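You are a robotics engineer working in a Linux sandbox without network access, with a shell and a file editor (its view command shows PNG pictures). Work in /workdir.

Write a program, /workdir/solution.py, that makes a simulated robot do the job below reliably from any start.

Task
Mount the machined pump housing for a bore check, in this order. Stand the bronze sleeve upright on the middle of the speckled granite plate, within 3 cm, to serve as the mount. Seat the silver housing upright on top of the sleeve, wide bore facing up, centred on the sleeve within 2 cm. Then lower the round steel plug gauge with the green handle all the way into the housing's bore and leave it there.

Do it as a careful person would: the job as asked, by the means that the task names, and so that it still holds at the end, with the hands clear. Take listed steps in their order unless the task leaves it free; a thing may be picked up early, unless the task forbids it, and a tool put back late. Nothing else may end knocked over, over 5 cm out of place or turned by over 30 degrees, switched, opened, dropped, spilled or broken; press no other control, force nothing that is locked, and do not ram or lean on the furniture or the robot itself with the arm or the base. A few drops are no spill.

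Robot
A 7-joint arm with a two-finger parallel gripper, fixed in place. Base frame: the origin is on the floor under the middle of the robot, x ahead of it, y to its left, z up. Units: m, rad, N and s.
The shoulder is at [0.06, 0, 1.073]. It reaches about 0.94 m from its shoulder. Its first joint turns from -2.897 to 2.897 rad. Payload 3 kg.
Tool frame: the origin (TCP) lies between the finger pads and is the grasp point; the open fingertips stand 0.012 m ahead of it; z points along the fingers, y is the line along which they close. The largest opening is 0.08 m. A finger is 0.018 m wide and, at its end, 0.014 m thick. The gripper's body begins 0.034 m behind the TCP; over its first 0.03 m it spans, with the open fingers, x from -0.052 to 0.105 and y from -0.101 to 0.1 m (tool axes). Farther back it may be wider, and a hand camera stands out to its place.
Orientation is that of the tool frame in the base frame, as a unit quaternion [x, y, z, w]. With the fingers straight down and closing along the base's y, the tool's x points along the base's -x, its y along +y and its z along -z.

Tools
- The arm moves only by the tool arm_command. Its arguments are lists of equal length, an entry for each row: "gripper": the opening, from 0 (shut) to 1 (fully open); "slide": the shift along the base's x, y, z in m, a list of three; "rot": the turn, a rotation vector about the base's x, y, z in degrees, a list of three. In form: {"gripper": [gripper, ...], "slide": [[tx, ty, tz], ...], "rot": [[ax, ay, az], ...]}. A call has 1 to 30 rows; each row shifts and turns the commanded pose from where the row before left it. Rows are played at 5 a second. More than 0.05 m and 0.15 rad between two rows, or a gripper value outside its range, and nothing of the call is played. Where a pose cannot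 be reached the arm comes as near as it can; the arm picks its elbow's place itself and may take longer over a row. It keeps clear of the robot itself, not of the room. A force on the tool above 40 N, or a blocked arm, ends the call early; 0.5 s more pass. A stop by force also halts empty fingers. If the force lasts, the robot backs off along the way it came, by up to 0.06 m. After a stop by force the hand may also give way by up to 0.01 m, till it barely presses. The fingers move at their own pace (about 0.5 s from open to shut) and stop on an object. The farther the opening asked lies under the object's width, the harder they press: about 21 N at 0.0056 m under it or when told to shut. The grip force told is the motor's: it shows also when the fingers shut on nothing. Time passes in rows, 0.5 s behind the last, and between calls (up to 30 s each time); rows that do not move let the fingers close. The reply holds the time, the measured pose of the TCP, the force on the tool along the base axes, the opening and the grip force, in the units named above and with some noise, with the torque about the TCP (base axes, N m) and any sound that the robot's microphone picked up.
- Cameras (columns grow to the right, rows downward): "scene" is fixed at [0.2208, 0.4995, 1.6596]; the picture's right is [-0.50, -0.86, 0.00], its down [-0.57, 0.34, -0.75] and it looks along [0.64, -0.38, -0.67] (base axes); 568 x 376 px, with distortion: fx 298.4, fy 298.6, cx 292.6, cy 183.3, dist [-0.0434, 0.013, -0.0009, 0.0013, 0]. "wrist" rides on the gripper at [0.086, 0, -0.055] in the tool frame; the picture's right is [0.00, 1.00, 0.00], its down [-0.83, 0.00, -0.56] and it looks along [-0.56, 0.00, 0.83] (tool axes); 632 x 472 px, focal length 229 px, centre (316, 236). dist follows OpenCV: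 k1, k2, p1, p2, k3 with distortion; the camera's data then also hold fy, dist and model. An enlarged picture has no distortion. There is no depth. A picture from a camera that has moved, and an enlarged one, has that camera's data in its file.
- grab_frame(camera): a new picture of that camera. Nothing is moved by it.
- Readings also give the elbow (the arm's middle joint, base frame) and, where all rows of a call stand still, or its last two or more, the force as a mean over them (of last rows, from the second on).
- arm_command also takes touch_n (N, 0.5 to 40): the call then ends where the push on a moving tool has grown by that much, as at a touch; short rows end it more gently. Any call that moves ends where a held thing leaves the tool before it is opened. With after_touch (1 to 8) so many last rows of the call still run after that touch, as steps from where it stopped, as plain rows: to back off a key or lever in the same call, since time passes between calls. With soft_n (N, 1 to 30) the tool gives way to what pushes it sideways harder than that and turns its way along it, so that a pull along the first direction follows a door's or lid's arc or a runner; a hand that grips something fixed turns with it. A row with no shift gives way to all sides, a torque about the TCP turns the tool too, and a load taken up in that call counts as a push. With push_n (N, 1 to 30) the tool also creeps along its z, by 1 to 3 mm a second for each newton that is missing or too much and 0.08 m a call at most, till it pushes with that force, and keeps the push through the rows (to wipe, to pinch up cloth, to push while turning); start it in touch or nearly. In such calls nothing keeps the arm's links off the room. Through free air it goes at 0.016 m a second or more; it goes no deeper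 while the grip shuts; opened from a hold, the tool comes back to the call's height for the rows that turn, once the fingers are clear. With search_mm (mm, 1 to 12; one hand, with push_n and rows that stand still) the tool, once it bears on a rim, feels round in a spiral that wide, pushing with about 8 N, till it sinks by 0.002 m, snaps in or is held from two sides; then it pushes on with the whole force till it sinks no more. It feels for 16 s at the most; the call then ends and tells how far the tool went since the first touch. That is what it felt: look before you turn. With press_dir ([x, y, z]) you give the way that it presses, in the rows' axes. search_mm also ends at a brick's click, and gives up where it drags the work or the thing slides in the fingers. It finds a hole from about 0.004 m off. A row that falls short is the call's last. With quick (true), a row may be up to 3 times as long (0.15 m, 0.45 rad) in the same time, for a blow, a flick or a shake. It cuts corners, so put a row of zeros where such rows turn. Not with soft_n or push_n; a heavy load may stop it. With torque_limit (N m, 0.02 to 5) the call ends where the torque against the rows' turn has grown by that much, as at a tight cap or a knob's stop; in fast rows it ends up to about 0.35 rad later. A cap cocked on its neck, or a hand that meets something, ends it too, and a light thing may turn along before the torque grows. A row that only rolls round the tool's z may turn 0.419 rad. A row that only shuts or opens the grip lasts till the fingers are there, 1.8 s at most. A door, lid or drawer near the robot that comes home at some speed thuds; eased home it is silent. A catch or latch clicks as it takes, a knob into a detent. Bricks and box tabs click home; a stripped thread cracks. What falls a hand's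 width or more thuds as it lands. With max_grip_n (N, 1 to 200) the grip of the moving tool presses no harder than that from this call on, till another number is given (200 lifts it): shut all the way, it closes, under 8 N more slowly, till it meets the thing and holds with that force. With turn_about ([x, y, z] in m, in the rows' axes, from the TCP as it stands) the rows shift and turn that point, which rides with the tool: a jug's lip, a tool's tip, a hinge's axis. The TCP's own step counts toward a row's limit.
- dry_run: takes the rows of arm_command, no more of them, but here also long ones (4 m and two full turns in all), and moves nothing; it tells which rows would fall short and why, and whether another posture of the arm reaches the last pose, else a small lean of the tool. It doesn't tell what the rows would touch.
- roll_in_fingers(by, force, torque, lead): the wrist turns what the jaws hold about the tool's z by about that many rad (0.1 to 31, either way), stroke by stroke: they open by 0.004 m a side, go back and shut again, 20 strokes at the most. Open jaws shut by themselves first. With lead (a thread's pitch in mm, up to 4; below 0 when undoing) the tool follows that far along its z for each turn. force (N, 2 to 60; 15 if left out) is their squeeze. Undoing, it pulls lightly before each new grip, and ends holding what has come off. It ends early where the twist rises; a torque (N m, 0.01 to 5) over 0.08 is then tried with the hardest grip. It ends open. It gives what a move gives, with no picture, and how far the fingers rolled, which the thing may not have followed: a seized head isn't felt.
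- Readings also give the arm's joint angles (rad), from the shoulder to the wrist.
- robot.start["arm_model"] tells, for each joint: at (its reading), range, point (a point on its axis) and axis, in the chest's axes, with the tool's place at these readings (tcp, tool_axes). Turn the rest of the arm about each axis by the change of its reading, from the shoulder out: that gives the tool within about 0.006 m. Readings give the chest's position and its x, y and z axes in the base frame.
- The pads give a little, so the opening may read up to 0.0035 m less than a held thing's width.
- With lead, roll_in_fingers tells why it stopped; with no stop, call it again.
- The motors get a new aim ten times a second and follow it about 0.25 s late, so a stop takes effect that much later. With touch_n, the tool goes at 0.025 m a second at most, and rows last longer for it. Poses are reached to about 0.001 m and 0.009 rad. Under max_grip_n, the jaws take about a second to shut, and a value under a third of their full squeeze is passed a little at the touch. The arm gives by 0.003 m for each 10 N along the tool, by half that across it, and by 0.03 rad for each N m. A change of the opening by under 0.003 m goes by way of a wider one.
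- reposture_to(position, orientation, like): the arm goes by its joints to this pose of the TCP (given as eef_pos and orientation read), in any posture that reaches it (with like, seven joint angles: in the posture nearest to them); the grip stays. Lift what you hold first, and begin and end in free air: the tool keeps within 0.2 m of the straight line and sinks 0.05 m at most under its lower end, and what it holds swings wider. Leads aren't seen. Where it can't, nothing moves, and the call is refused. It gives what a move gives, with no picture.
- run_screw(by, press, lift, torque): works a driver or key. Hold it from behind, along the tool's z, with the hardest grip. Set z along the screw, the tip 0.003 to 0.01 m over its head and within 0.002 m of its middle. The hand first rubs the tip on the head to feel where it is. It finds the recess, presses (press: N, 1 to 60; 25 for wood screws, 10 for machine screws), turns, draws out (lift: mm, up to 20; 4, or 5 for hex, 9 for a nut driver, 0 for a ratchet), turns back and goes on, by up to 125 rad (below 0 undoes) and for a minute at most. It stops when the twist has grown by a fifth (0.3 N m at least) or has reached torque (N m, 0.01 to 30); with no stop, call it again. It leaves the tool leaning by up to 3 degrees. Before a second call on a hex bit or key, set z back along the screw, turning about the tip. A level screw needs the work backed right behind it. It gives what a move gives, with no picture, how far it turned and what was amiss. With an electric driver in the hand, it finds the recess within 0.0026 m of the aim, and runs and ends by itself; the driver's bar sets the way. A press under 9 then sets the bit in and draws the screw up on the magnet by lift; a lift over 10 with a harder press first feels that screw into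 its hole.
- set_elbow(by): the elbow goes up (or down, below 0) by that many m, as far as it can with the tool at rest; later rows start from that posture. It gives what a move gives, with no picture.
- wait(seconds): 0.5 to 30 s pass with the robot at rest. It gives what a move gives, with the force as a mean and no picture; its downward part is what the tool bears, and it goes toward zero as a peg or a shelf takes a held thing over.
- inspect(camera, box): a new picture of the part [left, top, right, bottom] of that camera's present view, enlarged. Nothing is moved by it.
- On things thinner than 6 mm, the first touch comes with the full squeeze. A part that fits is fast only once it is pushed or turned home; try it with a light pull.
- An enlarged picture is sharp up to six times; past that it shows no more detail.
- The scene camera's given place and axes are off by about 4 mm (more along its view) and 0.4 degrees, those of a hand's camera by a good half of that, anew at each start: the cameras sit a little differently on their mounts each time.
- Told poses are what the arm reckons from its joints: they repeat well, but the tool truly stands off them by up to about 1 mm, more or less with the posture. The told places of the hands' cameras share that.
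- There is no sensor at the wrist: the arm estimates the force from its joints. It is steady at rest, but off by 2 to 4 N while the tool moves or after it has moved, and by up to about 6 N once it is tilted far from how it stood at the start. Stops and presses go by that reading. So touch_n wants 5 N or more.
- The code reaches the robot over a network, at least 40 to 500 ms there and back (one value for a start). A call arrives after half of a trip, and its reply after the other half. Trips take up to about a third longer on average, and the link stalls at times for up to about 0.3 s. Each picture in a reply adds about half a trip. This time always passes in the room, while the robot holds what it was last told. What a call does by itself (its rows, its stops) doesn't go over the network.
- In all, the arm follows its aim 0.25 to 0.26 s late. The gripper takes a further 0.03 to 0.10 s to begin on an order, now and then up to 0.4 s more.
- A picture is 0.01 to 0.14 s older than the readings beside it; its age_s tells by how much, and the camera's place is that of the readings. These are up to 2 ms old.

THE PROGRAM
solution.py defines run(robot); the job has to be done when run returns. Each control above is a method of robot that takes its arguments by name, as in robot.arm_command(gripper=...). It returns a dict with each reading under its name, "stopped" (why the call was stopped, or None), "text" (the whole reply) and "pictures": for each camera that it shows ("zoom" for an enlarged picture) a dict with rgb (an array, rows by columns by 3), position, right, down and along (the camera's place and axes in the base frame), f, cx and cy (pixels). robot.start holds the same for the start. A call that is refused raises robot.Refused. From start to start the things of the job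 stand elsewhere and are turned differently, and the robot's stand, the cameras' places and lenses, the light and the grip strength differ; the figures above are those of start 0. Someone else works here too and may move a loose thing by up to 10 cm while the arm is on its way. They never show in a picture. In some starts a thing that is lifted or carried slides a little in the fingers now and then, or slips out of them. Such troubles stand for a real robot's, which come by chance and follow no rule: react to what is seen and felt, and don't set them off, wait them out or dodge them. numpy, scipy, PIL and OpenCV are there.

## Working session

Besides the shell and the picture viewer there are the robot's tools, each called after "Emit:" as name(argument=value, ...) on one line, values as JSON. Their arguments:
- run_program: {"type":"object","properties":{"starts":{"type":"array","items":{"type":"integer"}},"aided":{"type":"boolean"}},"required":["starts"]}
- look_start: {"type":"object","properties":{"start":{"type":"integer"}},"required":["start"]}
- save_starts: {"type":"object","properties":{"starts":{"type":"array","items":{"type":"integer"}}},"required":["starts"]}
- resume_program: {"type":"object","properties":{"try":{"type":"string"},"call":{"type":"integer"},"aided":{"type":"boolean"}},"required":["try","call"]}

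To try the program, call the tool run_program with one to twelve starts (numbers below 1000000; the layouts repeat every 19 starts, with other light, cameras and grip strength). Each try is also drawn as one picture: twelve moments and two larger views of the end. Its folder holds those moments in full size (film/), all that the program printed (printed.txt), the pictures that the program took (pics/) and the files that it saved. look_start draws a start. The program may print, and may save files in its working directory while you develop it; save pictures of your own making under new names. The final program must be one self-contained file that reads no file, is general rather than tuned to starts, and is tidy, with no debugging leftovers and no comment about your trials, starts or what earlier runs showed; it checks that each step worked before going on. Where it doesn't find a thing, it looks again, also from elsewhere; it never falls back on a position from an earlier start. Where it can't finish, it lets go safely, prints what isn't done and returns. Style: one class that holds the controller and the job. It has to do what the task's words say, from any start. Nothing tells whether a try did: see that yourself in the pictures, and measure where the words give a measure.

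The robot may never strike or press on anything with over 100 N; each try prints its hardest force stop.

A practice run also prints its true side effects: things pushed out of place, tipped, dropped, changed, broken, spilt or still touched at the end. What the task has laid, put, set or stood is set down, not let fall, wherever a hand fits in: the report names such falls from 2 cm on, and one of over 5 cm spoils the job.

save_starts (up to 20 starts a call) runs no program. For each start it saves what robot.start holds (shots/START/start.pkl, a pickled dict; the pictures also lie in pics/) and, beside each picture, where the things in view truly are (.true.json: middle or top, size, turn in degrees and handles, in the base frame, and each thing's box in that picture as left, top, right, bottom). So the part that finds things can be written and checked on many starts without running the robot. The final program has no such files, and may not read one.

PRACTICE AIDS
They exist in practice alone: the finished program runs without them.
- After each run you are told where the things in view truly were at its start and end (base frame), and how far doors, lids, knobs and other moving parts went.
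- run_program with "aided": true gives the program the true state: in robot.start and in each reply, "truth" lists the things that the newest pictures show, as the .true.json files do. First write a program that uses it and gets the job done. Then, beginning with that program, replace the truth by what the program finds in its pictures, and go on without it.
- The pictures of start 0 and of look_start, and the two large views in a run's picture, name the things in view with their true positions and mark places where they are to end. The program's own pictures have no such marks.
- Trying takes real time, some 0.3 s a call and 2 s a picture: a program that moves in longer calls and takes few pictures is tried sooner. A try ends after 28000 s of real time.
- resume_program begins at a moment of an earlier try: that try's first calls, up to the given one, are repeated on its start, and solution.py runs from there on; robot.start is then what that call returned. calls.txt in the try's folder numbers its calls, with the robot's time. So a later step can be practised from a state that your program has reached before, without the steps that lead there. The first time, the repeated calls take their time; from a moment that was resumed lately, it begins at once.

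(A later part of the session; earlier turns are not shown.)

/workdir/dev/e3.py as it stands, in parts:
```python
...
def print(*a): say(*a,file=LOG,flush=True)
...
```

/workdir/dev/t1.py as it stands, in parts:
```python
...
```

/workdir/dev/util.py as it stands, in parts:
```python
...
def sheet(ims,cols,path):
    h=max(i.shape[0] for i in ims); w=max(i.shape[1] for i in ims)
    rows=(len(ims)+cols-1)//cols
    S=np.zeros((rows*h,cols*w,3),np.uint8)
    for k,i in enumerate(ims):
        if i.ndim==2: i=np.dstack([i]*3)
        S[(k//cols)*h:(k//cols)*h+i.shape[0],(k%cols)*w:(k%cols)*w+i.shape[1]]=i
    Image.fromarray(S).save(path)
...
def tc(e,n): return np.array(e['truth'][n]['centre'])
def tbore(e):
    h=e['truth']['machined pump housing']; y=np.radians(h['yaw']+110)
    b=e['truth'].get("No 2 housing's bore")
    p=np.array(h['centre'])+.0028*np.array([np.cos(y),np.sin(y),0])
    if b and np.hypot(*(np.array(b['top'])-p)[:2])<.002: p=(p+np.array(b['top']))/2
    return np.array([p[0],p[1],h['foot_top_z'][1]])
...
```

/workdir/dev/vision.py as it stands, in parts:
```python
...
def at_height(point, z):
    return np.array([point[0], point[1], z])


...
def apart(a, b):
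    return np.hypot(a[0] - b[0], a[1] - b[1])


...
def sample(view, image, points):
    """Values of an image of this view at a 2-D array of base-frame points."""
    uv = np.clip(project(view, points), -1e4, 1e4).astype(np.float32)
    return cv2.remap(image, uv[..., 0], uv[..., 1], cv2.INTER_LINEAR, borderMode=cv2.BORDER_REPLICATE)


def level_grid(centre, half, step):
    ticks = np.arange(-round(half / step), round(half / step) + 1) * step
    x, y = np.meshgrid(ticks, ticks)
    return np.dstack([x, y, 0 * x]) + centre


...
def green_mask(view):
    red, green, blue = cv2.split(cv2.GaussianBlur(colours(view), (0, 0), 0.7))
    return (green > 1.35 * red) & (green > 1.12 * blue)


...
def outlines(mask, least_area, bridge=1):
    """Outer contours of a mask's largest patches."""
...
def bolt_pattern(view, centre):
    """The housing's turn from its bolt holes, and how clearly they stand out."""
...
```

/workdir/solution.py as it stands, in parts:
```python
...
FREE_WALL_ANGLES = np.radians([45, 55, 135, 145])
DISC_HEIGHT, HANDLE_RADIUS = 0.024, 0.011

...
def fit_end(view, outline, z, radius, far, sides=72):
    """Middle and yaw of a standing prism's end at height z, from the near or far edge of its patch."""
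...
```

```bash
            guess = unproject(view, (outline.min(0) + outline.max(0)) / 2, z + SLEEVE.height / 2)
            foot = at_height(fit_silhouette(view, outline, lambda xy: body + at_height(xy, z), guess[:2]), z)
            if support(plate, foot) == z:
                yield SimpleNamespace(foot=foot, yaw=0.0, score=overlap(view, outline, body + foot))


def find_gauges(view, plate):
    """Green patches shaped like the standing gauge's eight-sided handle."""
    for outline in outlines(green_mask(view), 40):
        for z in (BENCH, PLATE_TOP):
            top, yaw = fit_end(view, outline, z + GAUGE.height, HANDLE_RADIUS, far=True, sides=8)
            foot = at_height(top, z)
            handle = np.vstack([circle(HANDLE_RADIUS, h, 8, yaw) for h in (DISC_HEIGHT, GAUGE.height)])
            if support(plate, foot) == z:
                yield SimpleNamespace(foot=foot, yaw=yaw, score=overlap(view, outline, handle + foot))


def handle_top(view, axis, low):
    """Height at which the green handle ends on the vertical through a point, or None."""
    heights = low + np.arange(0, 0.13, 0.0005)
    green = sample(view, green_mask(view), (at_height(axis, 0) + np.outer(heights, UP))[None])[0] > 0.5
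    if green.sum() < 30:
        return None
    end = heights[green][-1]
    return end - HANDLE_RADIUS * abs(view.position[2] - end) / apart(view.position, axis)


def rim_votes(view, centre, spread, step=0.002):
    """For each point of a level grid, how well edges follow both circles of the rim round it."""
    grid = level_grid(centre, spread + RIM_RADII[1], step)
    gy, gx = np.gradient(blur(sample(view, shade(view), grid), 0.7))
    power = gx * gx + gy * gy + 0.012 ** 2
    straight, slanted = (gx * gx - gy * gy) / power, 2 * gx * gy / power
    x, y, _ = np.moveaxis(level_grid(0, RIM_RADII[1] + 2 * step, step), 2, 0)
    votes = []
    for radius in RIM_RADII:
        band = np.exp(-((np.hypot(x, y) - radius) / step) ** 2 + 2j * np.arctan2(y, x))
        band /= np.abs(band).sum()
        votes.append(cv2.filter2D(straight, -1, band.real) + cv2.filter2D(slanted, -1, band.imag))
    return grid, np.min(votes, 0)


def fit_rim(view, centre):
    """The rim's middle, refined on the edges of its two circles."""
    image = blur(np.log(view.colours), 0.8)
    spokes, radii = np.tile(circle(1, 0, 120), (2, 1)), np.repeat(RIM_RADII, 120)
    for window in (0.004, 0.002, 0.0012):
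        steps = np.linspace(-window, window, 33)
        points = centre + (radii[:, None] + steps)[..., None] * spokes[:, None]
        slope = np.linalg.norm(np.gradient(sample(view, image, points), steps, axis=1), axis=2)
        peak = slope.argmax(1)
        sharp = (peak > 0) & (peak < 32) & (slope.max(1) > 25)
        if sharp.sum() < 20:
            break
        edge = points[np.arange(len(peak)), peak][sharp]
        fit = least_squares(lambda xy: apart(edge[:, :2], xy) - radii[sharp], centre[:2], loss="cauchy",
                            f_scale=window / 6, x_scale=0.001)
        centre = at_height(fit.x, centre[2])
    return centre


def bolt_pattern(view, centre):
    """The housing's yaw from the bolt holes in its rim, and the share of them that is seen."""
    angles = np.radians(np.arange(360))
    radii = BOLT_RADIUS + np.linspace(-0.001, 0.001, 5)
    ring = sample(view, shade(view), centre + radii[:, None, None] * heading(angles)).mean(0)
    ring = ndimage.uniform_filter1d(ring, 3, mode="wrap")
    holes = np.clip((ndimage.median_filter(ring, 15, mode="wrap") - ring) / 0.25, 0, 1)
    match = np.mean([np.roll(holes, -round(np.degrees(angle))) for angle in BOLT_ANGLES], 0)
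    match = ndimage.uniform_filter1d(match, 3, mode="wrap")
    return angles[match.argmax()], match.max()


def find_housings(view, plate):
    """Level rims like the housing's: on the bench, on the plate or on the sleeve."""
    for z in (BENCH, PLATE_TOP, SLEEVE_TOP):
        rim = z + HOUSING.height
        middle = unproject(view, np.array(view.colours.shape[1::-1]) / 2, rim)
        grid, votes = rim_votes(view, middle, min(0.7, 500 / view.f * np.linalg.norm(middle - view.position)))
        votes[support(plate, grid) != min(z, PLATE_TOP)] = 0
        for _ in range(2):
            peak = grid.reshape(-1, 3)[votes.argmax()]
            if votes.max() > 0.25:
                centre = fit_rim(view, peak)
                yaw, holes = bolt_pattern(view, centre)
                yield SimpleNamespace(foot=at_height(centre, z), yaw=yaw, score=(votes.max() + holes) / 2)
            votes[apart(grid, peak) < 0.03] = 0


FINDERS = {"sleeve": (find_sleeves, 0.85), "housing": (find_housings, 0.55), "gauge": (find_gauges, 0.3)}


def candidates(name, view, plate, doubt=1.0):
    """What may be the named part in a view, best first; a doubt under 1 lets weaker matches pass."""
    finder, least = FINDERS[name]
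    return sorted((thing for thing in finder(view, plate) if thing.score > least * doubt),
                  key=lambda thing: -thing.score)


class BoreCheck:
    """Drives the arm and does the job."""

    def __init__(self, robot):
        self.robot = robot
        self.reply = robot.start
        self.gripper = 1.0
        self.greys, self.camera_offsets = [], []
        self.things = {}
        self.homes = {}
        self.load = None
        self.bad_grips = dict.fromkeys(PARTS, 0)
        self.done = 0

    # Moving

    @property
    def position(self):
        return np.array(self.reply["eef_pos"])

    @property
    def rotation(self):
        return Rotation.from_quat(self.reply["orientation"])

    def play(self, slides, turns, **options):
        """Play rows; raises if the load is lost on the way."""
        self.reply = self.robot.arm_command(gripper=[self.gripper] * len(slides), slide=np.array(slides).tolist(),
                                            rot=np.degrees(turns).tolist(), **options)
        if self.load and self.reply["opening"] < self.load.width - 0.005:
            name, self.load = self.load.name, None
            raise RuntimeError(f"the {name} slipped out of the fingers")

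    def hold_still(self, rows, **options):
        self.play(np.zeros((rows, 3)), np.zeros((rows, 3)), **options)

    def set_opening(self, opening):
        self.gripper = opening / FULL_OPENING
        self.hold_still(3)

    def move(self, *poses, step=0.045, **options):
        """Go through (position, rotation) poses on straight legs. True if the last one is reached."""
        path = [(self.position, self.rotation)]
        for position, rotation in poses:
            start, frame = path[-1]
            turn = (rotation * frame.inv()).as_rotvec()
            count = 1 + int(max(np.linalg.norm(position - start) / step, np.linalg.norm(turn) / 0.12))
            path += [(start + share * (position - start), Rotation.from_rotvec(share * turn) * frame)
                     for share in np.arange(1, count + 1) / count]
        for first in range(1, len(path), 30):
            positions, rotations = zip((self.position, self.rotation), *path[first:first + 30])
            self.play(np.diff(positions, axis=0),
                      [(after * before.inv()).as_rotvec() for before, after in zip(rotations, rotations[1:])],
                      **options)
            if (self.reply["stopped"] or np.linalg.norm(self.position - positions[-1]) > 0.004
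                    or (self.rotation * rotations[-1].inv()).magnitude() > 0.04):
                return False
        return True

    def lower(self, z, touch, step=0.02):
        """Go straight down to a height. True if nothing is met on the way."""
        for _ in range(4):
            before = self.position
            if self.move((at_height(before, z), self.rotation), step=step, touch_n=touch):
                return True
            if before[2] - self.position[2] < 0.003 or self.position[2] < z + 0.004:
                break
        return False

    def obstacles(self, but=None):
        return np.vstack([BENCH * UP] + [upper_points(name, thing) for name, thing in self.things.items()
                                         if name != but])

    def travel(self, position, rotation):
        """Take the empty hand to a pose, passing over all that stands on the bench."""
        height = max(self.obstacles()[:, 2].max(), BENCH + GAUGE.height) + 0.06
        start, end = (at_height(point, max(point[2], height)) for point in (self.position, position))
        for _ in range(2):
            if self.move((start, self.rotation), (end, rotation), (position, rotation)):
                return
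            self.unwind(bearing(position))
            start = self.position
        raise RuntimeError("the arm can't get there")

    def unwind(self, angle):
        """Bring the arm into an easy posture, high over the bench."""
        rest = at_height(SHOULDER, 1.3) + 0.5 * heading(bearing(self.position))
        self.move((self.position + 0.03 * UP, self.rotation), (rest, self.rotation))
        self.reply = self.robot.reposture_to(
            position=(at_height(SHOULDER, 1.3) + 0.5 * heading(angle)).tolist(),
            orientation=tool_frame(angle, 0).as_quat().tolist(), like=[angle, -0.3, 0, 1.7, 0, 1.4, 0])

    def carry(self, foot, yaw):
        """Bring the load's foot over a point, no higher than it takes to clear what is in the way."""
        load, shares = self.load, np.linspace(0, 1, 13)
        end = tool_frame(yaw, load.lean)
        turn = (end * self.rotation.inv()).as_rotvec()
        rotations = Rotation.from_rotvec(np.outer(shares, turn)) * self.rotation
        start = self.position - self.rotation.apply(load.grip)
        feet = start + np.outer(shares, foot - start)
        grips = rotations.apply(load.grip)
        points = self.obstacles(but=load.name)
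        under_load = apart(feet[:, None], points) < PARTS[load.name].radius + 0.035
        under_hand = apart((feet + grips)[:, None], points) < 0.16
        floor = np.maximum(np.where(under_load, points[:, 2], BENCH + 0.02),
                           np.where(under_hand, points[:, 2] - grips[:, 2:], BENCH)).max(1) + CLEARANCE
        floor[-1] = max(floor[-1], foot[2])
        feet[:, 2] = (floor - apart(feet[:, None], feet)).max(1)
        legs = [(position, rotations[i]) for i, position in enumerate(feet + grips)]
        if not self.move(*legs, step=0.02):
            raise RuntimeError(f"the arm was held up with the {load.name}")

    # Looking

    def view_of(self, reply, camera):
        """A picture with the colour cast and the error of the camera's mounting taken out."""
        self.reply = reply
        picture = reply["pictures"][camera]
        rgb = picture["rgb"].astype(np.float32) + 8
        view = SimpleNamespace(position=np.array(picture["position"]), f=picture["f"], colours=rgb,
                               axes=np.array([picture[axis] for axis in ("right", "down", "along")]),
                               centre=np.array([picture["cx"], picture["cy"]]) - 0.5)
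        if camera == "wrist" and self.gripper == 1:
            self.greys.append(np.median(rgb[:FINGER_ROW], (0, 1)))
            offset = pad_offset(view, self.position, self.rotation)
            if offset is not None and np.linalg.norm(offset) < 0.012:
                self.camera_offsets.append(offset)
        if self.camera_offsets:
            view.position -= self.rotation.apply(np.median(self.camera_offsets, 0))
        view.colours = rgb / np.median(self.greys, 0)
        return view

    def look(self):
        return self.view_of(self.robot.grab_frame(camera="wrist"), "wrist")

    def zoom(self, view, foot, radius, height):
        """An enlarged picture of an upright cylinder of space."""
        pixels = project(view, np.vstack([circle(radius, z) for z in (0, height)]) + foot)
        size = np.array(view.colours.shape[1::-1])
        low = np.clip(pixels.min(0), 0, size - 40)
        box = np.r_[low, np.clip(pixels.max(0), low + 40, size)].astype(int).tolist()
        return self.view_of(self.robot.inspect(camera="wrist", box=box), "zoom")

    def look_at(self, point, back, above):
        """Take a picture with the open hand above a point and somewhat short of it."""
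        yaw = bearing(point)
        position = point - min(back, apart(point, SHOULDER) - 0.33) * heading(yaw) + above * UP
        self.gripper = 1.0
        self.travel(position, tool_frame(yaw, least_lean(position, yaw)))
        return self.look()

    def spot(self, name, view):
        """Find a part in a view and make sure of it in an enlarged picture. None if it isn't there."""
        plate, part = self.things["plate"], PARTS[name]
        for guess in candidates(name, view, plate, doubt=0.6)[:3]:
            found = candidates(name, self.zoom(view, guess.foot, part.radius + 0.025, part.height + 0.01), plate)
            if found:
                self.things[name] = found[0]
                return found[0]
        return None

    def survey(self, names):
        """Look over the bench, from one side after another, until the named things are found."""
        missing = list(names)
        ahead = np.clip(bearing(self.position), -1, 1)
        for swing, distance in ((0, 0.5), (0, 0.45), (0.5, 0.5), (-0.5, 0.5), (0, 0.65), (0, 0.35), (1, 0.45),
                                (-1, 0.45), (1.8, 0.45), (-1.8, 0.45)):
            if self.things:
                ahead = np.mean([bearing(thing.foot) for thing in self.things.values()])
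            middle = at_height(SHOULDER, BENCH) + (distance + 0.1) * heading(np.clip(ahead + swing, -2, 2))
            view = self.look_at(middle, 0.1, 0.41)
            if "plate" in missing:
                guess = find_plate(view, middle, 0.5)
                plate = guess and find_plate(view, guess.foot, 0.05)
                if plate:
                    self.things["plate"] = plate
                if not plate or plate.score < 0.8:
                    continue
                missing.remove("plate")
            missing = [name for name in missing if not self.spot(name, view)]
            if not missing:
                return
        if "plate" in missing or len(missing) == len(names):
            raise RuntimeError("not found: " + ", ".join(missing))

    def examine(self, name):
        """Look at a part from close above; search the bench if it isn't where it was."""
        for _ in range(4):
            if name not in self.things:
                self.survey([name])
            expected = self.things[name].foot
            view = self.look_at(expected, 0.035, PARTS[name].height + 0.11)
            thing = self.spot(name, view)
            if not thing:
                del self.things[name]
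            elif apart(thing.foot, expected) < 0.03:
                return thing
        raise RuntimeError(f"no clear view of the {name}")

    def review(self):
        """Look at the plate from the side and count the steps that hold."""
        plate = self.things["plate"]
        view = self.look_at(plate.foot, 0.22, 0.35)
        stack = np.vstack([circle(HOUSING.radius, z) for z in (SLEEVE_TOP, SLEEVE_TOP + HOUSING.height)])
        plate = find_plate(view, plate.foot, 0.12, hidden=stack + at_height(plate.foot, 0))
        if not plate:
            self.survey(["plate"])
            raise RuntimeError("the plate wasn't where it had been")
        self.things["plate"] = plate
        view = self.zoom(view, at_height(plate.foot, PLATE_TOP), 0.085, 0.26)
        bronze = outlines(bronze_mask(view), 400)
        if not bronze:
            return 0
        sleeve, _ = fit_end(view, bronze[0], PLATE_TOP, SLEEVE.radius, far=False)
        housing = next((thing for thing in candidates("housing", view, plate) if thing.foot[2] == SLEEVE_TOP), None)
        if not housing:
            standing = any(apart(thing.foot, sleeve) < 0.01 for thing in candidates("sleeve", view, plate))
            if standing:
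                self.things["sleeve"] = SimpleNamespace(foot=sleeve, yaw=0.0)
            print("sleeve", standing, apart(sleeve, plate.foot))
            return int(standing and apart(sleeve, plate.foot) < 0.018)
        self.things.update(sleeve=SimpleNamespace(foot=sleeve, yaw=0.0), housing=housing)
        rim = SLEEVE_TOP + HOUSING.height
        top = handle_top(view, housing.foot, rim + 0.02)
        if top:
            self.things["gauge"] = SimpleNamespace(foot=at_height(housing.foot, top - GAUGE.height), yaw=0.0)
        print("stack", apart(sleeve, plate.foot), apart(sleeve, housing.foot), top and rim - top + GAUGE.height)
        if apart(sleeve, plate.foot) > 0.027:
            return 0
        if apart(housing.foot, sleeve) > (0.018 if top else 0.012):
            return 1
        return 3 if top and top - GAUGE.height < rim - BORE_DEPTH + 0.004 else 2

    # Handling

    def plan_grip(self, name, goal):
        """Choose a grip that is clear of the other things and in reach both here and at the goal."""
        thing, part = self.things[name], PARTS[name]
        ahead, points = bearing(thing.foot), self.obstacles(but=name)
        if name == "housing":
            ways = [(wall + side, WALL_RADIUS * heading(wall))
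                    for wall in thing.yaw + FREE_WALL_ANGLES for side in (-np.pi / 2, np.pi / 2)]
        elif name == "gauge":
            ways = [(thing.yaw + (flat + 0.5) * np.pi / 4, np.zeros(3)) for flat in range(8)]
        else:
            ways = [(ahead + swing, np.zeros(3)) for swing in np.radians(np.arange(-90, 91, 15))]
        plans = []
        for yaw, offset in ways:
            swing = abs(wrap(yaw - ahead))
            offset = offset + (part.height - part.depth) * UP
            position = thing.foot + offset
            there = goal + turned(offset, bearing(goal) - yaw)
            lean = max(least_lean(point + rise * UP, angle) for point, angle in ((position, yaw), (there, bearing(goal)))
                       for rise in (0, 0.06))
            rotation = tool_frame(yaw, lean)
            crowding = max(0, 0.015 - hand_gap(position, rotation, part.opening, points))
            if swing < 1.8 and lean < 0.7:
                plans.append(SimpleNamespace(name=name, lean=lean, rotation=rotation, offset=offset,
                                             cost=lean + 0.25 * swing + 30 * crowding))
        if not plans:
            raise RuntimeError(f"the {name} is out of reach")
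        return sorted(plans, key=lambda plan: plan.cost)[self.bad_grips[name] % min(3, len(plans))]

    def pick(self, name, goal):
        """Grip a part where it stands, checking at the last moment that it is still there."""
        part = PARTS[name]
        for _ in range(4):
            thing = self.examine(name)
            plan = self.plan_grip(name, goal)
            self.gripper = part.opening / FULL_OPENING
            ready = thing.foot + plan.offset + (part.depth + 0.03) * UP
            self.travel(at_height(ready, max(ready[2], BENCH + GAUGE.height + 0.02)), plan.rotation)
            self.lower(ready[2], touch=8)
            seen = candidates(name, self.look(), self.things["plate"], doubt=0.7)
            if any(apart(other.foot, thing.foot) < 0.004 for other in seen):
                break
            if seen:
                self.things[name] = seen[0]
        else:
            raise RuntimeError(f"the {name} doesn't stay in place")
        self.homes.setdefault(name, thing.foot)
        self.move((ready, plan.rotation))
        self.lower(ready[2] - part.depth - 0.03, touch=7)
        if self.position[2] < thing.foot[2] + part.height - 0.012:
            self.set_opening(0)
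            if abs(self.reply["opening"] - part.width) < 0.004:
                plan.width, plan.origin, plan.yaw = self.reply["opening"], thing.foot, plan.rotation.as_euler("ZYX")[0] + np.pi
                plan.grip = plan.rotation.inv().apply(at_height(plan.offset, self.position[2] - thing.foot[2]))
                self.load = plan
                return
            self.set_opening(part.opening)
        self.bad_grips[name] += 1
        raise RuntimeError(f"no proper grip on the {name}")

    def release(self, foot):
        """Open the hand and draw it straight up, clear of the part that now stands at this foot."""
        name, self.load = self.load.name, None
        self.things[name] = SimpleNamespace(foot=foot, yaw=0.0)
        self.set_opening(PARTS[name].opening)
        self.move((self.position + 0.05 * UP, self.rotation), step=0.015)

    def set_down(self, foot, yaw):
        """Stand the load at a place and let go once it is borne."""
        self.carry(foot, yaw)
        rest = (foot + self.rotation.apply(self.load.grip))[2]
        self.lower(rest + 0.003, PARTS[self.load.name].touch, step=0.004)
        if self.lower(rest - 0.012, PARTS[self.load.name].touch, step=0.003) or self.position[2] > rest + 0.03:
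            raise RuntimeError(f"the {self.load.name} found no footing")
        self.release(foot)

    def free_hand(self):
        """Put back whatever is held."""
        for _ in range(2):
            try:
                if self.load:
                    self.set_down(self.load.origin, self.load.yaw)
            except (RuntimeError, self.robot.Refused) as trouble:
                print("While putting back:", trouble)
        if self.load:
            self.lower(BENCH, PARTS[self.load.name].touch, step=0.004)
            self.release(self.position - self.rotation.apply(self.load.grip))
        self.move((self.position + 0.04 * UP, self.rotation), step=0.02)

    def unstack(self, *names):
        """Take those of the named parts that are on the stack back to where they came from."""
        for name in names:
            if name in self.homes and name in self.things and self.things[name].foot[2] > PLATE_TOP + 0.01:
                self.pick(name, self.homes[name])
                self.set_down(self.homes[name], bearing(self.homes[name]))

    # The steps

    def stand_sleeve(self):
        self.unstack("gauge", "housing")
        middle = at_height(self.things["plate"].foot, PLATE_TOP)
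        yaw = bearing(middle)
        self.pick("sleeve", middle)
        self.carry(middle - 0.05 * heading(yaw) + 0.08 * UP, yaw)
        plate = find_plate(self.look(), middle, 0.12)
        if not plate:
            raise RuntimeError("the plate isn't in view")
        if apart(plate.foot, middle) > 0.025:
            self.things["plate"], middle = plate, at_height(plate.foot, PLATE_TOP)
        self.set_down(middle, yaw)

    def seat_housing(self):
        self.unstack("gauge")
        seat = at_height(self.things["sleeve"].foot, SLEEVE_TOP)
        yaw = bearing(seat)
        self.pick("housing", seat)
        beside = -2 * at_height(tool_frame(yaw, self.load.lean).apply(self.load.grip), 0)
        self.carry(seat + beside - 0.02 * heading(yaw), yaw)
        sleeve = self.spot("sleeve", self.look())
        if not sleeve or apart(sleeve.foot, self.things["plate"].foot) > 0.022:
            raise RuntimeError("the sleeve has left its place")
        self.set_down(at_height(sleeve.foot, SLEEVE_TOP), yaw)

    def lower_gauge(self):
        rim = SLEEVE_TOP + HOUSING.height
        mouth = at_height(self.things["housing"].foot, rim)
        yaw = bearing(mouth)
        self.pick("gauge", mouth)
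        left = heading(yaw + np.pi / 2)
        beside = np.copysign(0.11, (self.position - mouth) @ left) * left
        self.carry(mouth + beside - 0.02 * heading(yaw), yaw)
        view = self.look()
        housing = self.spot("housing", view)
        if not housing or housing.foot[2] != SLEEVE_TOP or apart(housing.foot, mouth) > 0.02:
            raise RuntimeError("the housing has left its place")
        self.carry(housing.foot, yaw)
        self.lower(rim + self.rotation.apply(self.load.grip)[2] - BORE_DEPTH - 0.005, touch=6, step=0.003)
        top = handle_top(self.look(), self.position, self.position[2] - 0.08)
        hang = self.position[2] - top + GAUGE.height
        print("hang", hang, self.position)
        for _ in range(5):
            depth = rim - (self.position[2] - hang)
            print("depth", depth)
            if depth > BORE_DEPTH - 0.003:
                self.release(at_height(housing.foot, rim - BORE_DEPTH))
                return
            self.hold_still(5, push_n=10, search_mm=5 if depth < 0.004 else 2, press_dir=[0, 0, -1])
        raise RuntimeError("the gauge doesn't go in")

    def run(self):
        for _ in range(ROUNDS):
            try:
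                if "plate" not in self.things:
                    self.survey(["plate", *PARTS])
                else:
                    self.done = self.review()
                if self.done == len(STEPS):
                    break
                (self.stand_sleeve, self.seat_housing, self.lower_gauge)[self.done]()
            except (RuntimeError, self.robot.Refused) as trouble:
                print("Setback:", trouble)
                self.free_hand()
        for number, step in enumerate(STEPS):
            print("Done:" if number < self.done else "NOT done:", step)


def run(robot):
    BoreCheck(robot).run()
E
cat > dev/t1.py <<'E'
import sys,time; sys.path[:0]=['/workdir','/workdir/dev']
from util import logs,tc,tbore,sheet
from solution import *
np.set_printoptions(suppress=True,precision=1,linewidth=250,floatmode='fixed',sign=' ')
def views(pattern=('009_*','014_*')):
    L=logs(pattern); L.pop('014_start16',None)
    for k,l in L.items():
        c=BoreCheck(SimpleNamespace(start=None))
        for e in l:
            c.gripper=1.0 if e['opening']>.079 else 0
            r=dict(eef_pos=e['p'],orientation=e['q'],pictures=dict(wrist=e['wrist'],zoom=e['zoom']))
            e['w']=c.view_of(r,'wrist'); e['z']=e['zoom'] and c.view_of(r,'zoom'); e['R']=c.rotation
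        t=l[1]['truth']['granite surface plate']; plate=SimpleNamespace(foot=at_height(t['centre'],BENCH),yaw=np.radians(t['yaw']))
        yield k,l,plate,c
N={'sleeve':'bronze sleeve','housing':'machined pump housing','gauge':'plug gauge'}
if __name__=='__main__':
  print(tool_frame(.3,.2).as_quat()*100,(Rotation.from_euler('z',.3)*Rotation.from_euler('y',-.2)*Rotation.from_quat([0,1,0,0])).as_quat()*100)
  for k,l,plate,c in views():
    print(k,len(c.camera_offsets),np.median(c.camera_offsets,0)*1000,np.std(c.camera_offsets,0)*1000)
    for name in N:
        out='   '+name.ljust(8)
        for e in l:
            if e['tag'] in('survey1',name,name+'_low'):
                P=tbore(e) if name=='housing' else tc(e,N[name]); t=time.time()
                r=candidates(name,e['z'] or e['w'],plate,.3)
                if not r: out+=' | none'; continue
                per=45 if name=='gauge' else 360
                dy=wrap(np.degrees(r[0].yaw)-e['truth'][N[name]]['yaw'],per) if name!='sleeve' else 0
                out+=f" | {e['R'].inv().apply(at_height(r[0].foot-P,0))[:2]*1000} {dy:3.0f} {r[0].score:.2f} {r[1].score if len(r)>1 else 0:.2f}"
        print(out)
E
python3 dev/t1.py
```

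```text
[-14.9  98.4   1.5   9.9] [-14.9  98.4   1.5   9.9]
009_start0 7 [-0.4 -2.7 -3.2] [ 0.5  0.2  0.5]
   sleeve   | [ 0.4 -0.0]   0 0.98 0.50 | [-0.3  0.9]   0 0.96 0.00 | [-0.2  0.7]   0 0.97 0.00
   housing  | [-0.2  0.6]   1 0.79 0.31 | [ 0.6  1.1]   0 0.86 0.00 | [ 1.0  1.2]   0 0.74 0.32
   gauge    | [ 3.2 -1.6]   8 0.82 0.00 | [ 1.5  0.9]  -1 0.89 0.00 | [ 3.2  1.2]  -1 0.92 0.00
009_start1 4 [-1.6  1.3  2.9] [ 0.2  0.3  0.2]
   sleeve   | [-0.7 -2.3]   0 0.95 0.50 | [ 0.2 -1.1]   0 0.96 0.00 | [-0.2 -0.9]   0 0.98 0.00
   housing  | [-0.1 -2.4]   1 0.67 0.32 | [ 0.6 -0.7]   0 0.87 0.00 | [ 0.2 -1.0]   1 0.79 0.00
   gauge    | [ 1.8 -3.6]   9 0.75 0.00 | [ 1.3 -0.9]   1 0.86 0.00 | [ 2.5 -0.8]  -1 0.91 0.00
009_start11 6 [-2.3 -0.9  3.7] [ 0.4  0.5  0.6]
   sleeve   | [-0.1  0.2]   0 0.98 0.55 | [ 0.4 -0.8]   0 0.96 0.00 | [ 0.5 -0.6]   0 0.97 0.00
   housing  | [-0.5 -0.7]   1 0.79 0.26 | [ 0.8 -1.0]   0 0.84 0.29 | [ 0.7 -0.0]   1 0.76 0.31
   gauge    | [ 2.1 -0.9] -19 0.76 0.00 | [ 1.0 -0.6]   0 0.87 0.00 | [ 4.5 -0.1]  -1 0.86 0.00
009_start14 6 [-1.3 -0.6  1.7] [ 0.6  0.3  0.1]
   sleeve   | [-0.9 -1.0]   0 0.93 0.52 | [-0.1  0.0]   0 0.96 0.00 | [-0.6  0.3]   0 0.97 0.00
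   housing  | [-0.8  0.6]   0 0.85 0.32 | [-1.4  0.4]  -1 0.87 0.00 | [-0.7  0.6]   0 0.60 0.00
   gauge    | [ 2.7 -4.1]  13 0.79 0.00 | [ 0.0  0.3]   1 0.88 0.00 | [ 1.2  0.1]  11 0.91 0.00 | [-0.1  1.0]   1 0.88 0.00 | [ 1.4  0.7]   0 0.91 0.00 | [-0.1  1.0]   0 0.88 0.00 | [ 1.2  1.1]   0 0.91 0.00
009_start2 6 [-1.6 -0.4 -1.3] [ 0.3  0.3  0.1]
   sleeve   | [-0.0  0.5]   0 0.92 0.52 | [ 0.5  0.5]   0 0.96 0.00 | [ 0.4  0.5]   0 0.97 0.00
   housing  | [ 1.0  0.2]   2 0.83 0.27 | [ 0.7 -0.1]   0 0.86 0.17 | [ 1.2 -0.4]   3 0.61 0.00
   gauge    | [ 5.6 -3.3]  18 0.76 0.00 | [ 2.4 -0.1]   0 0.89 0.00 | [ 0.6 -1.0]  -1 0.92 0.00 | [ 1.3 -0.4]  -0 0.88 0.00 | [ 2.1 -0.1]  -4 0.95 0.00
009_start3 7 [-1.1 -2.5  1.6] [ 0.7  0.4  0.2]
   sleeve   | [-0.0 -0.5]   0 0.94 0.76 | [-0.3  0.2]   0 0.96 0.00 | [-0.5  0.8]   0 0.98 0.00
   housing  | [-0.4 -0.5]   1 0.86 0.25 | [ 0.1 -0.2]  -1 0.85 0.00 | [-0.1  0.3]   0 0.66 0.21
   gauge    | [ 1.1 -1.7]   3 0.59 0.00 | [ 1.0 -0.2]   0 0.87 0.00 | [ 1.4 -0.1]   0 0.92 0.00
014_start10 6 [-4.0  0.3  1.9] [ 0.5  0.1  0.6]
   sleeve   | [-3.4  0.1]   0 0.90 0.62 | [-0.4 -0.2]   0 0.97 0.00 | [-0.6 -0.1]   0 0.98 0.00
   housing  | [-3.2  0.1]   1 0.52 0.30 | [-0.7 -0.5]   0 0.87 0.39 | [-0.4 -0.1]   0 0.67 0.00
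   gauge    | [ 0.3 -1.5] -21 0.58 0.00 | [ 0.4 -0.9]   0 0.88 0.00 | [ 1.5 -0.9]   4 0.88 0.00
014_start13 5 [ 2.5  1.8  2.0] [ 0.4  0.4  0.5]
   sleeve   | [ 0.5  1.1]   0 0.91 0.54 | [ 0.4  0.5]   0 0.95 0.00 | [ 0.5  0.1]   0 0.96 0.00
   housing  | [ 1.0  0.5]   1 0.88 0.32 | [ 0.6 -0.4]   0 0.83 0.00 | [ 0.3 -0.8]   1 0.71 0.34
   gauge    | [ 6.1 -2.0]  -3 0.78 0.00 | [ 0.9  0.9]   0 0.89 0.00 | [ 2.1  0.9]   3 0.91 0.00
014_start15 6 [ 0.3 -2.7  2.6] [ 0.4  0.3  0.2]
   sleeve   | [-0.5 -0.5]   0 0.95 0.51 | [ 0.5 -0.1]   0 0.94 0.00 | [ 0.0 -0.4]   0 0.96 0.00
   housing  | [-1.6  1.0]   2 0.52 0.29 | [ 0.4  0.8]   1 0.87 0.00 | [ 0.6 -0.1]   3 0.65 0.18 | none | [ 0.5  0.8]   0 0.55 0.20 | [-153.8  109.1] -42 0.17 0.00 | [ 0.7  1.0]   0 0.64 0.27
   gauge    | [ 1.7 -2.7]   7 0.67 0.00 | [ 1.4 -0.0]  -0 0.87 0.00 | [ 2.6 -0.3]   7 0.89 0.00
014_start17 6 [ 0.2  3.9  1.6] [ 1.1  0.3  0.9]
   sleeve   | [-2.5  1.0]   0 0.92 0.27 | [-0.2  0.1]   0 0.97 0.00 | [-0.7 -0.1]   0 0.98 0.00
   housing  | [-1.5  1.6]   2 0.59 0.34 | [-0.3  0.2]   1 0.85 0.30 | [-0.7  0.7]  -1 0.67 0.27 | [-1.0  0.0]   0 0.84 0.00 | [-0.8 -0.1]   0 0.70 0.19
   gauge    | [ 1.1 -0.3]  20 0.75 0.00 | [ 1.0  0.4]   1 0.85 0.00 | [ 1.7  0.4]  -2 0.90 0.00
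014_start18 6 [ 1.1  0.5 -1.6] [ 0.3  0.6  0.5]
   sleeve   | [ 3.0 -1.2]   0 0.96 0.47 | [ 2.4  0.4]   0 0.95 0.00 | [ 1.7  0.5]   0 0.95 0.27
   housing  | [ 5.4 -1.2]   2 0.68 0.32 | [ 2.5 -0.2]   1 0.85 0.00 | [ 1.1  0.6]   1 0.72 0.26
   gauge    | [ 5.7 -3.0]  -3 0.78 0.00 | [ 2.7 -0.1]  -1 0.85 0.00 | [ 4.5  0.3]   0 0.88 0.00
014_start4 6 [ 1.1 -3.0  0.9] [ 0.6  0.4  0.3]
   sleeve   | [-0.6  0.1]   0 0.86 0.52 | [ 0.2  0.0]   0 0.96 0.00 | [ 0.2  0.1]   0 0.97 0.00
   housing  | [-0.7 -0.7]   1 0.85 0.27 | [ 0.6 -0.2]  -1 0.85 0.00 | [ 1.3  0.1]  -1 0.68 0.26
   gauge    | [-0.8 -1.4]  19 0.78 0.00 | [ 0.8  0.0]  -0 0.89 0.00 | [ 3.2  0.2]  -1 0.91 0.00
014_start5 5 [ 1.2 -1.3 -0.9] [ 0.9  0.3  0.3]
   sleeve   | [-2.5 -2.4]   0 0.91 0.54 | [-0.5 -1.7]   0 0.97 0.00 | [-0.2 -1.2]   0 0.98 0.00
   housing  | [-2.2 -2.0]   2 0.88 0.30 | [-0.2 -1.3]   0 0.85 0.00 | [-0.8 -0.4]   2 0.73 0.26 | [ 0.2 -1.0]   0 0.84 0.00 | [  65.0 -129.3] 105 0.38 0.38 | [ 0.2 -1.2]  -1 0.84 0.00 | [-0.3 -0.5]   1 0.65 0.38
   gauge    | [ 2.6 -3.6]  22 0.81 0.00 | [ 1.8 -1.0]   1 0.94 0.00 | [ 2.4 -0.6]   0 0.95 0.00 | [ 0.8 -1.2]  -0 0.87 0.00 | [ 0.9 -0.7]   0 0.91 0.00
014_start6 5 [-0.8 -1.1 -1.4] [ 0.4  0.4  0.2]
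   sleeve   | [-1.1 -0.0]   0 0.97 0.50 | [-0.4 -1.1]   0 0.96 0.00 | [-0.6 -0.8]   0 0.97 0.00
   housing  | [-2.1 -0.3]   1 0.59 0.26 | [-0.3  0.1]  -1 0.86 0.25 | [ 0.1  0.3]  -1 0.77 0.34
   gauge    | [-1.0 -2.5]   7 0.75 0.00 | [ 0.7  0.1]  -0 0.89 0.00 | [ 1.7  0.2]  -1 0.90 0.00
014_start7 5 [-1.8  0.9 -4.9] [ 0.3  0.7  0.3]
   sleeve   | [ 0.1 -0.1]   0 0.90 0.50 | [-0.1  1.1]   0 0.97 0.00 | [-0.3  1.0]   0 0.97 0.00
   housing  | [ 0.5  0.2]   1 0.52 0.31 | [-0.0  0.1]   0 0.87 0.27 | [-13.7 120.1] -41 0.29 0.28
   gauge    | [ 3.6 -2.9] -20 0.74 0.00 | [ 1.6 -0.6]  -1 0.88 0.00 | [ 2.5  0.1]   1 0.90 0.00
014_start8 7 [-0.9  1.9  0.4] [ 0.3  0.5  0.4]
   sleeve   | [-1.9  0.5]   0 0.96 0.62 | [-1.0  0.3]   0 0.96 0.00 | [-0.7  0.3]   0 0.97 0.00
   housing  | [-3.9  1.2]   1 0.85 0.31 | [-1.4  0.2]  -1 0.85 0.00 | [-0.6  0.7]   0 0.83 0.38 | [-1.1  0.2]   0 0.85 0.30 | [-0.6  0.2]   1 0.70 0.33
   gauge    | [-3.3 -0.5]   4 0.81 0.00 | [-0.7 -0.5]  -0 0.87 0.00 | [ 0.1  0.1]  -0 0.90 0.00
014_start9 6 [ 3.6  1.1 -4.4] [ 0.2  0.5  0.4]
   sleeve   | [ 1.6 -0.4]   0 0.92 0.55 | [ 1.3 -0.5]   0 0.96 0.00 | [ 0.2 -0.7]   0 0.98 0.00
   housing  | [ 3.8  0.2]   1 0.85 0.32 | [ 1.1 -0.2]   0 0.87 0.29 | [ 0.4  0.6]   1 0.63 0.18
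   gauge    | [ 5.4 -2.7]  -8 0.83 0.00 | [ 1.5  0.5]   1 0.87 0.00 | [ 1.6  0.6]  -5 0.92 0.00
```

```bash
cd /workdir && cat > /tmp/a.py <<'E'
import sys; sys.path[:0]=['/workdir','/workdir/dev']
from t1 import *
ims=[]
for k,l,plate,c in views():
    out=k.ljust(12)
    for e in l:
        if e['tag']=='housing_low':
            P=tbore(e); v=e['w']
            g,s=rim_votes(v,P,.1); near=apart(g,P)<.005
            cc=fit_rim(v,g[near][s[near].argmax()]); y,h=bolt_pattern(v,cc)
            out+=f" | {s[near].max():.2f} {s[~(apart(g,P)<.02)].max():.2f} {(cc-P)*1000} {h:.2f}"
            if k in('014_start7','014_start5'):
                ims+=[e['wrist']['rgb'],cv2.resize(sample(v,e['wrist']['rgb'],level_grid(P,.075,.002)).astype(np.uint8),(472,472),interpolation=0)]
        if e['tag']=='gauge':
            v=e['z']; o=outlines(green_mask(v),40)[0]; P=tc(e,'plug gauge')
            out+=' g'+' '.join(f"{(e['R'].inv().apply(at_height(fit_end(v,o,1.025,r,True,8)[0]-P,0))[0]*1000):.1f}" for r in(.011,.0105,.01))
    print(out)
sheet(ims,4,'/tmp/s.png')
E
python3 /tmp/a.py
```

```text
009_start0   | 0.47 0.31 [-0.5  1.5  0.0] 1.00 g1.5 1.0 0.4
009_start1   | 0.58 0.21 [-0.4 -1.0  0.0] 1.00 g1.3 0.7 0.2
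009_start11  | 0.58 0.26 [-0.6 -0.4  0.0] 0.94 g1.0 0.5 -0.1
009_start14  | 0.42 0.24 [-0.2  0.9  0.0] 0.80 g0.0 -0.5 -1.1 g-0.1 -0.6 -1.2 g-0.1 -0.7 -1.2
009_start2   | 0.40 0.26 [ 0.2 -1.3  0.0] 0.82 g2.4 1.8 1.3 g1.3 0.7 0.1
009_start3   | 0.57 0.26 [-0.2  0.2  0.0] 0.80 g1.0 0.4 -0.1
014_start10  | 0.57 0.28 [ 0.5  0.1  0.0] 0.81 g0.4 -0.2 -0.7
014_start13  | 0.46 0.27 [-0.0 -0.8  0.0] 0.96 g0.9 0.3 -0.2
014_start15  | 0.44 0.27 [-0.4 -0.5  0.0] 0.89 | 0.48 0.30 [-0.7  0.4  0.0] 0.64 | 0.49 0.31 [-1.1  0.5  0.0] 0.77 g1.4 0.8 0.2
014_start17  | 0.53 0.26 [ 0.3  0.8  0.0] 0.80 | 0.42 0.23 [ 0.9  0.2  0.0] 0.98 g1.0 0.5 -0.1
014_start18  | 0.53 0.30 [-1.1 -0.4  0.0] 0.90 g2.7 2.1 1.6
014_start4   | 0.57 0.30 [-0.6 -1.2  0.0] 0.80 g0.8 0.3 -0.3
014_start5   | 0.45 0.34 [ 0.9 -0.1  0.0] 0.97 | 0.36 0.20 [ 0.4 -0.4  0.0] 0.40 | 0.38 0.29 [ 0.5 -0.3  0.0] 0.92 g1.8 1.3 0.7 g0.8 0.2 -0.3
014_start6   | 0.55 0.32 [-0.2  0.2  0.0] 1.00 g0.7 0.1 -0.4
014_start7   | 0.36 0.25 [-0.2  0.3  0.0] 0.80 g1.6 1.0 0.5
014_start8   | 0.66 0.29 [ 0.1  1.0  0.0] 1.00 | 0.43 0.28 [ 0.3  0.6  0.0] 1.00 g-0.7 -1.3 -1.8
014_start9   | 0.47 0.24 [-0.7 -0.3  0.0] 0.80 g1.5 0.9 0.4
```

View /tmp/s.png

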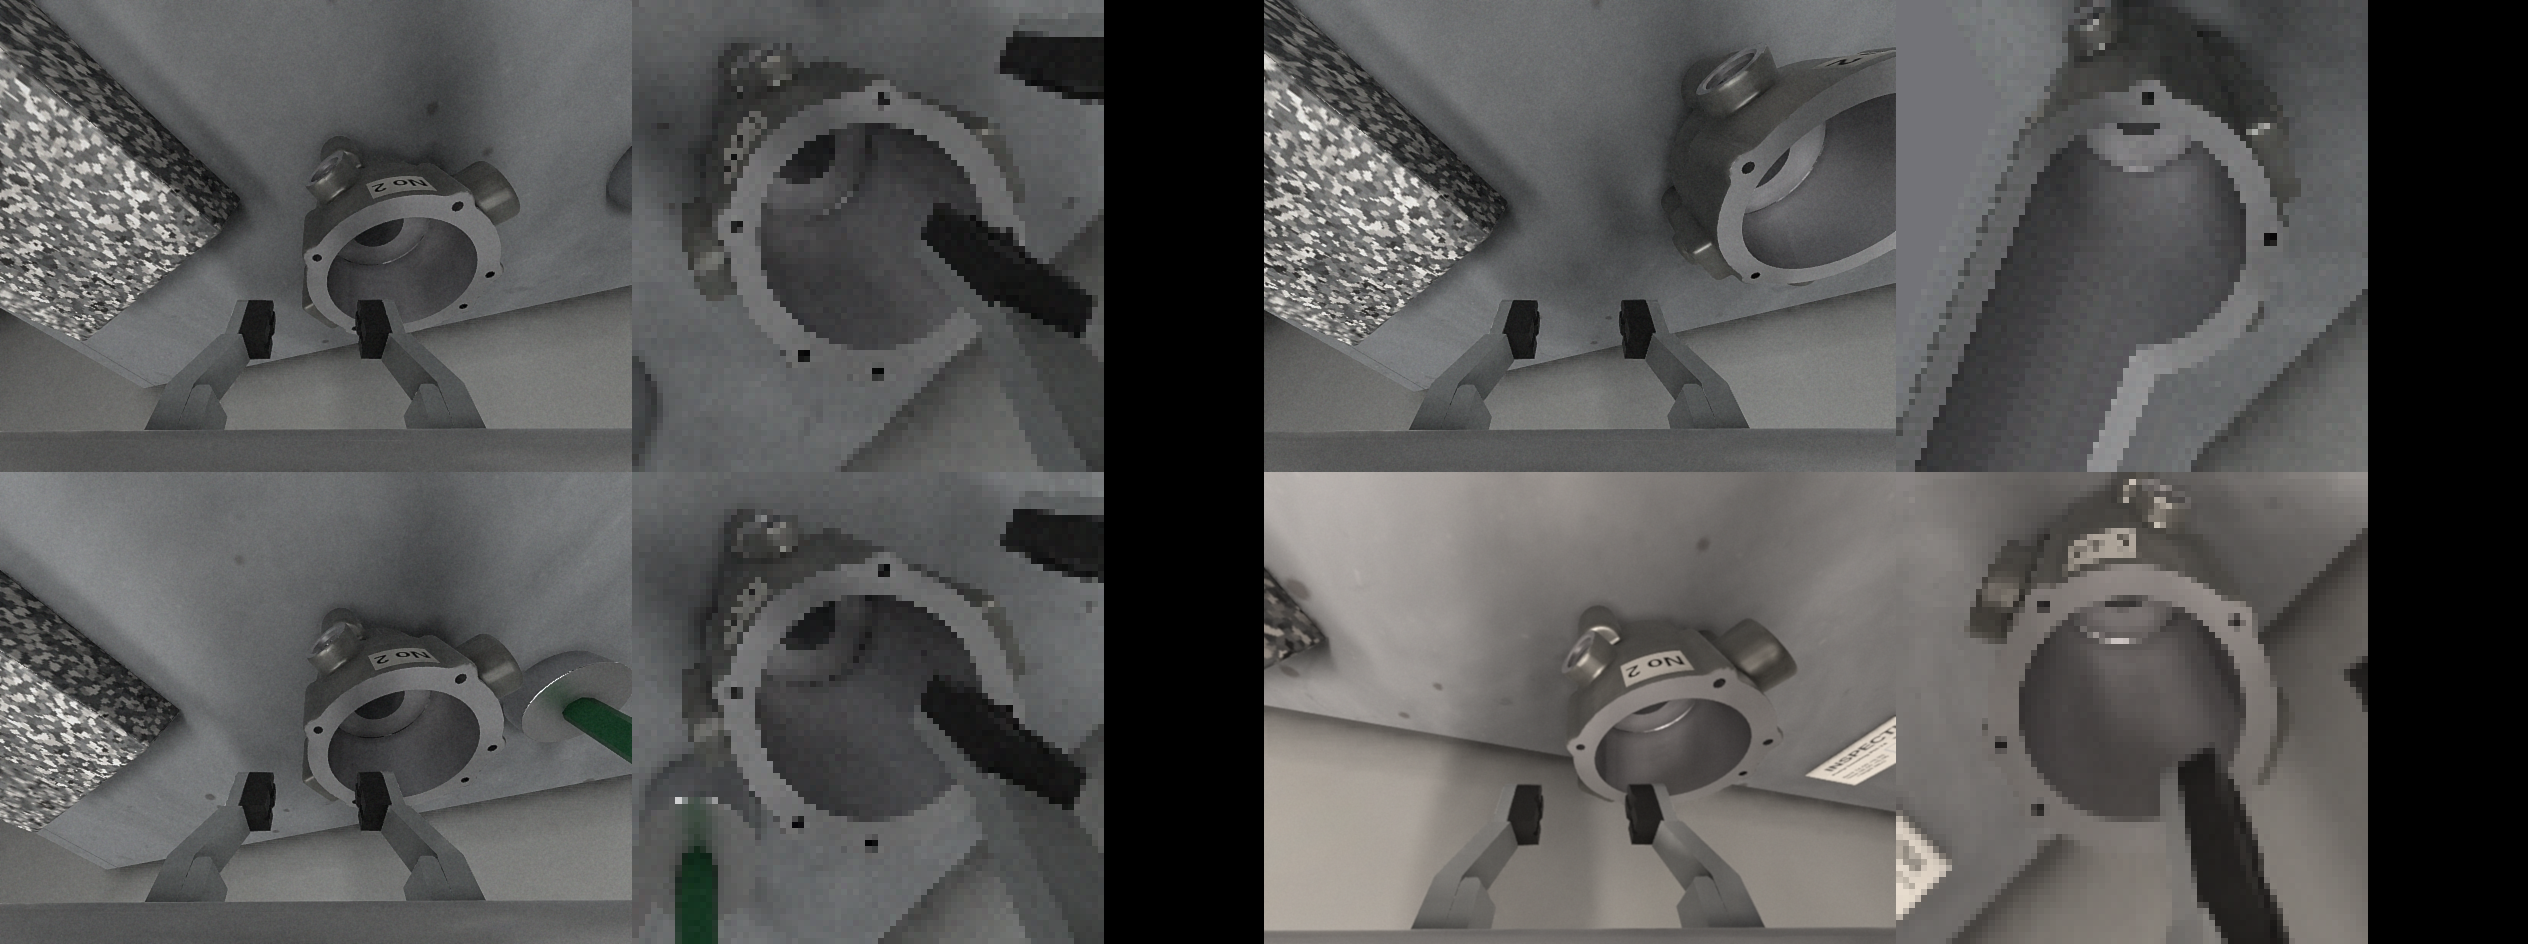

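```bash
cd /workdir && python3 - <<'E'
s=open('solution.py').read()
s=s.replace("    return grid, np.min(votes, 0)\n","    return grid, np.sqrt(np.clip(votes, 0, 1).prod(0))\n")
s=s.replace("""        for _ in range(2):
            peak = grid""","""        for _ in range(3):
            peak = grid""")
s=s.replace("DISC_HEIGHT, HANDLE_RADIUS = 0.024, 0.011","DISC_HEIGHT, HANDLE_RADIUS = 0.024, 0.0103")
s=s.replace("apart(other.foot, thing.foot) < 0.004","apart(other.foot, thing.foot) < 0.006")
open('solution.py','w').write(s)
E
python3 dev/t1.py | grep housing; cat > /tmp/a.py <<'E'
import sys; sys.path[:0]=['/workdir','/workdir/dev']
from t1 import *
for k,l,plate,c in views():
    out=k.ljust(12)
    for e in l:
        if e['tag'] in('gauge_up','gauge_rim','gauge_in','gauge_done'):
            top=e['truth']['plug gauge']['foot_top_z'][1]
            t=handle_top(e['w'],e['p'] if e['tag']!='gauge_done' else tbore(e),e['p'][2]-.08 if e['tag']!='gauge_done' else 1.112)
            out+=f" | {t and round((t-top)*1000,1)}"
    print(out)
E
python3 /tmp/a.py
```

```text
   housing  | [-0.2  0.6]   1 0.80 0.32 | [ 0.6  1.1]   0 0.88 0.24 | [ 1.0  1.3]   0 0.78 0.32
   housing  | [-0.2 -1.6]   1 0.67 0.33 | [ 0.6 -0.7]   0 0.88 0.00 | [ 0.2 -1.0]   1 0.84 0.00
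   housing  | [-0.6 -0.8]   1 0.80 0.38 | [ 0.8 -1.0]   0 0.87 0.30 | [ 0.7 -0.0]   1 0.84 0.32
   housing  | [-0.8  0.6]   0 0.87 0.38 | [-1.4  0.5]  -1 0.88 0.26 | [-0.7  0.6]   0 0.68 0.32
   housing  | [ 1.0  0.2]   2 0.85 0.37 | [ 0.7 -0.1]   0 0.88 0.20 | [ 1.2 -0.4]   3 0.65 0.23
   housing  | [-0.4 -0.5]   1 0.87 0.29 | [ 0.1 -0.2]  -1 0.88 0.25 | [-0.1  0.3]   0 0.69 0.27
   housing  | [-3.2  0.1]   1 0.53 0.38 | [-0.7 -0.5]   0 0.91 0.40 | [-0.4 -0.1]   0 0.71 0.32
   housing  | [ 1.0  0.5]   1 0.88 0.40 | [ 0.6 -0.4]   0 0.86 0.24 | [ 0.3 -0.8]   1 0.77 0.34
   housing  | [-1.0  1.0]   2 0.54 0.30 | [ 0.4  0.8]   1 0.91 0.17 | [ 0.6 -0.1]   3 0.72 0.18 | [  4.0  45.6] -99 0.25 0.17 | [ 0.5  0.8]   0 0.56 0.26 | [  8.1  46.6] 168 0.21 0.17 | [ 0.7  1.0]   0 0.64 0.24
   housing  | [-1.5  1.6]   2 0.59 0.36 | [-0.3  0.2]   1 0.88 0.31 | [-0.7  0.7]  -1 0.74 0.28 | [-1.0  0.0]   0 0.89 0.00 | [-0.8 -0.1]   0 0.77 0.19
   housing  | [ 5.4 -1.2]   2 0.69 0.33 | [ 2.5 -0.2]   1 0.89 0.00 | [ 1.1  0.6]   1 0.75 0.26
   housing  | [-0.7 -0.7]   1 0.85 0.30 | [ 0.6 -0.2]  -1 0.90 0.00 | [ 1.3  0.1]  -1 0.69 0.35
   housing  | [-2.2 -2.0]   2 0.90 0.39 | [-0.2 -1.3]   0 0.90 0.23 | [-0.8 -0.4]   2 0.77 0.25 | [ 0.2 -1.0]   0 0.88 0.00 | [-0.3 -0.5] -86 0.41 0.39 | [ 0.1 -1.2]  -1 0.88 0.00 | [-0.3 -0.5]   1 0.73 0.39
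   housing  | [-2.1 -0.3]   1 0.60 0.32 | [-0.3  0.1]  -1 0.89 0.26 | [ 0.1  0.3]  -1 0.81 0.29
   housing  | [ 0.5  0.2]   1 0.54 0.36 | [-0.0  0.1]   0 0.91 0.25 | [-0.2  0.3]   0 0.66 0.27
   housing  | [-3.9  1.2]   1 0.85 0.32 | [-1.4  0.2]  -1 0.88 0.00 | [-0.6  0.7]   0 0.86 0.38 | [-1.1  0.2]   0 0.88 0.30 | [-0.7  0.2]   1 0.76 0.38
   housing  | [ 3.8  0.2]   1 0.86 0.32 | [ 1.1 -0.2]   0 0.90 0.31 | [ 0.4  0.6]   1 0.68 0.18
009_start0   | -0.9 | -1.8 | -1.0 | -2.3
009_start1   | -3.5 | -3.9 | -3.9 | -2.0
009_start11  | -1.8 | -0.8 | -1.0 | -2.3
009_start14  | -0.2 | None | -2.7 | -2.5 | -2.6 | -0.7
009_start2   | -1.0 | -1.1 | -1.5 | -0.9
009_start3   | -0.9 | -0.6 | -1.4 | -2.5
014_start10  | -1.1 | -2.1 | -1.1 | -2.5
014_start13  | -5.6 | -4.4 | -5.4 | -2.8
014_start15  | -4.5 | -4.4 | -2.9 | None
014_start17  | -5.9 | -4.5 | -3.0 | -1.5
014_start18  | -5.6 | -5.1 | -4.6 | -4.4
014_start4   | -3.8 | -3.4 | -2.9 | -2.1
014_start5   | -1.4 | -0.2 | -0.4 | -0.0 | -1.8
014_start6   | -4.4 | -2.0 | -2.6 | -0.4
014_start7   | -4.0 | -3.9 | -3.3 | -1.4
014_start8   | -1.5 | -0.4 | -0.4 | 1.1
014_start9   | -0.9 | -1.2 | -1.1 | -2.6
```

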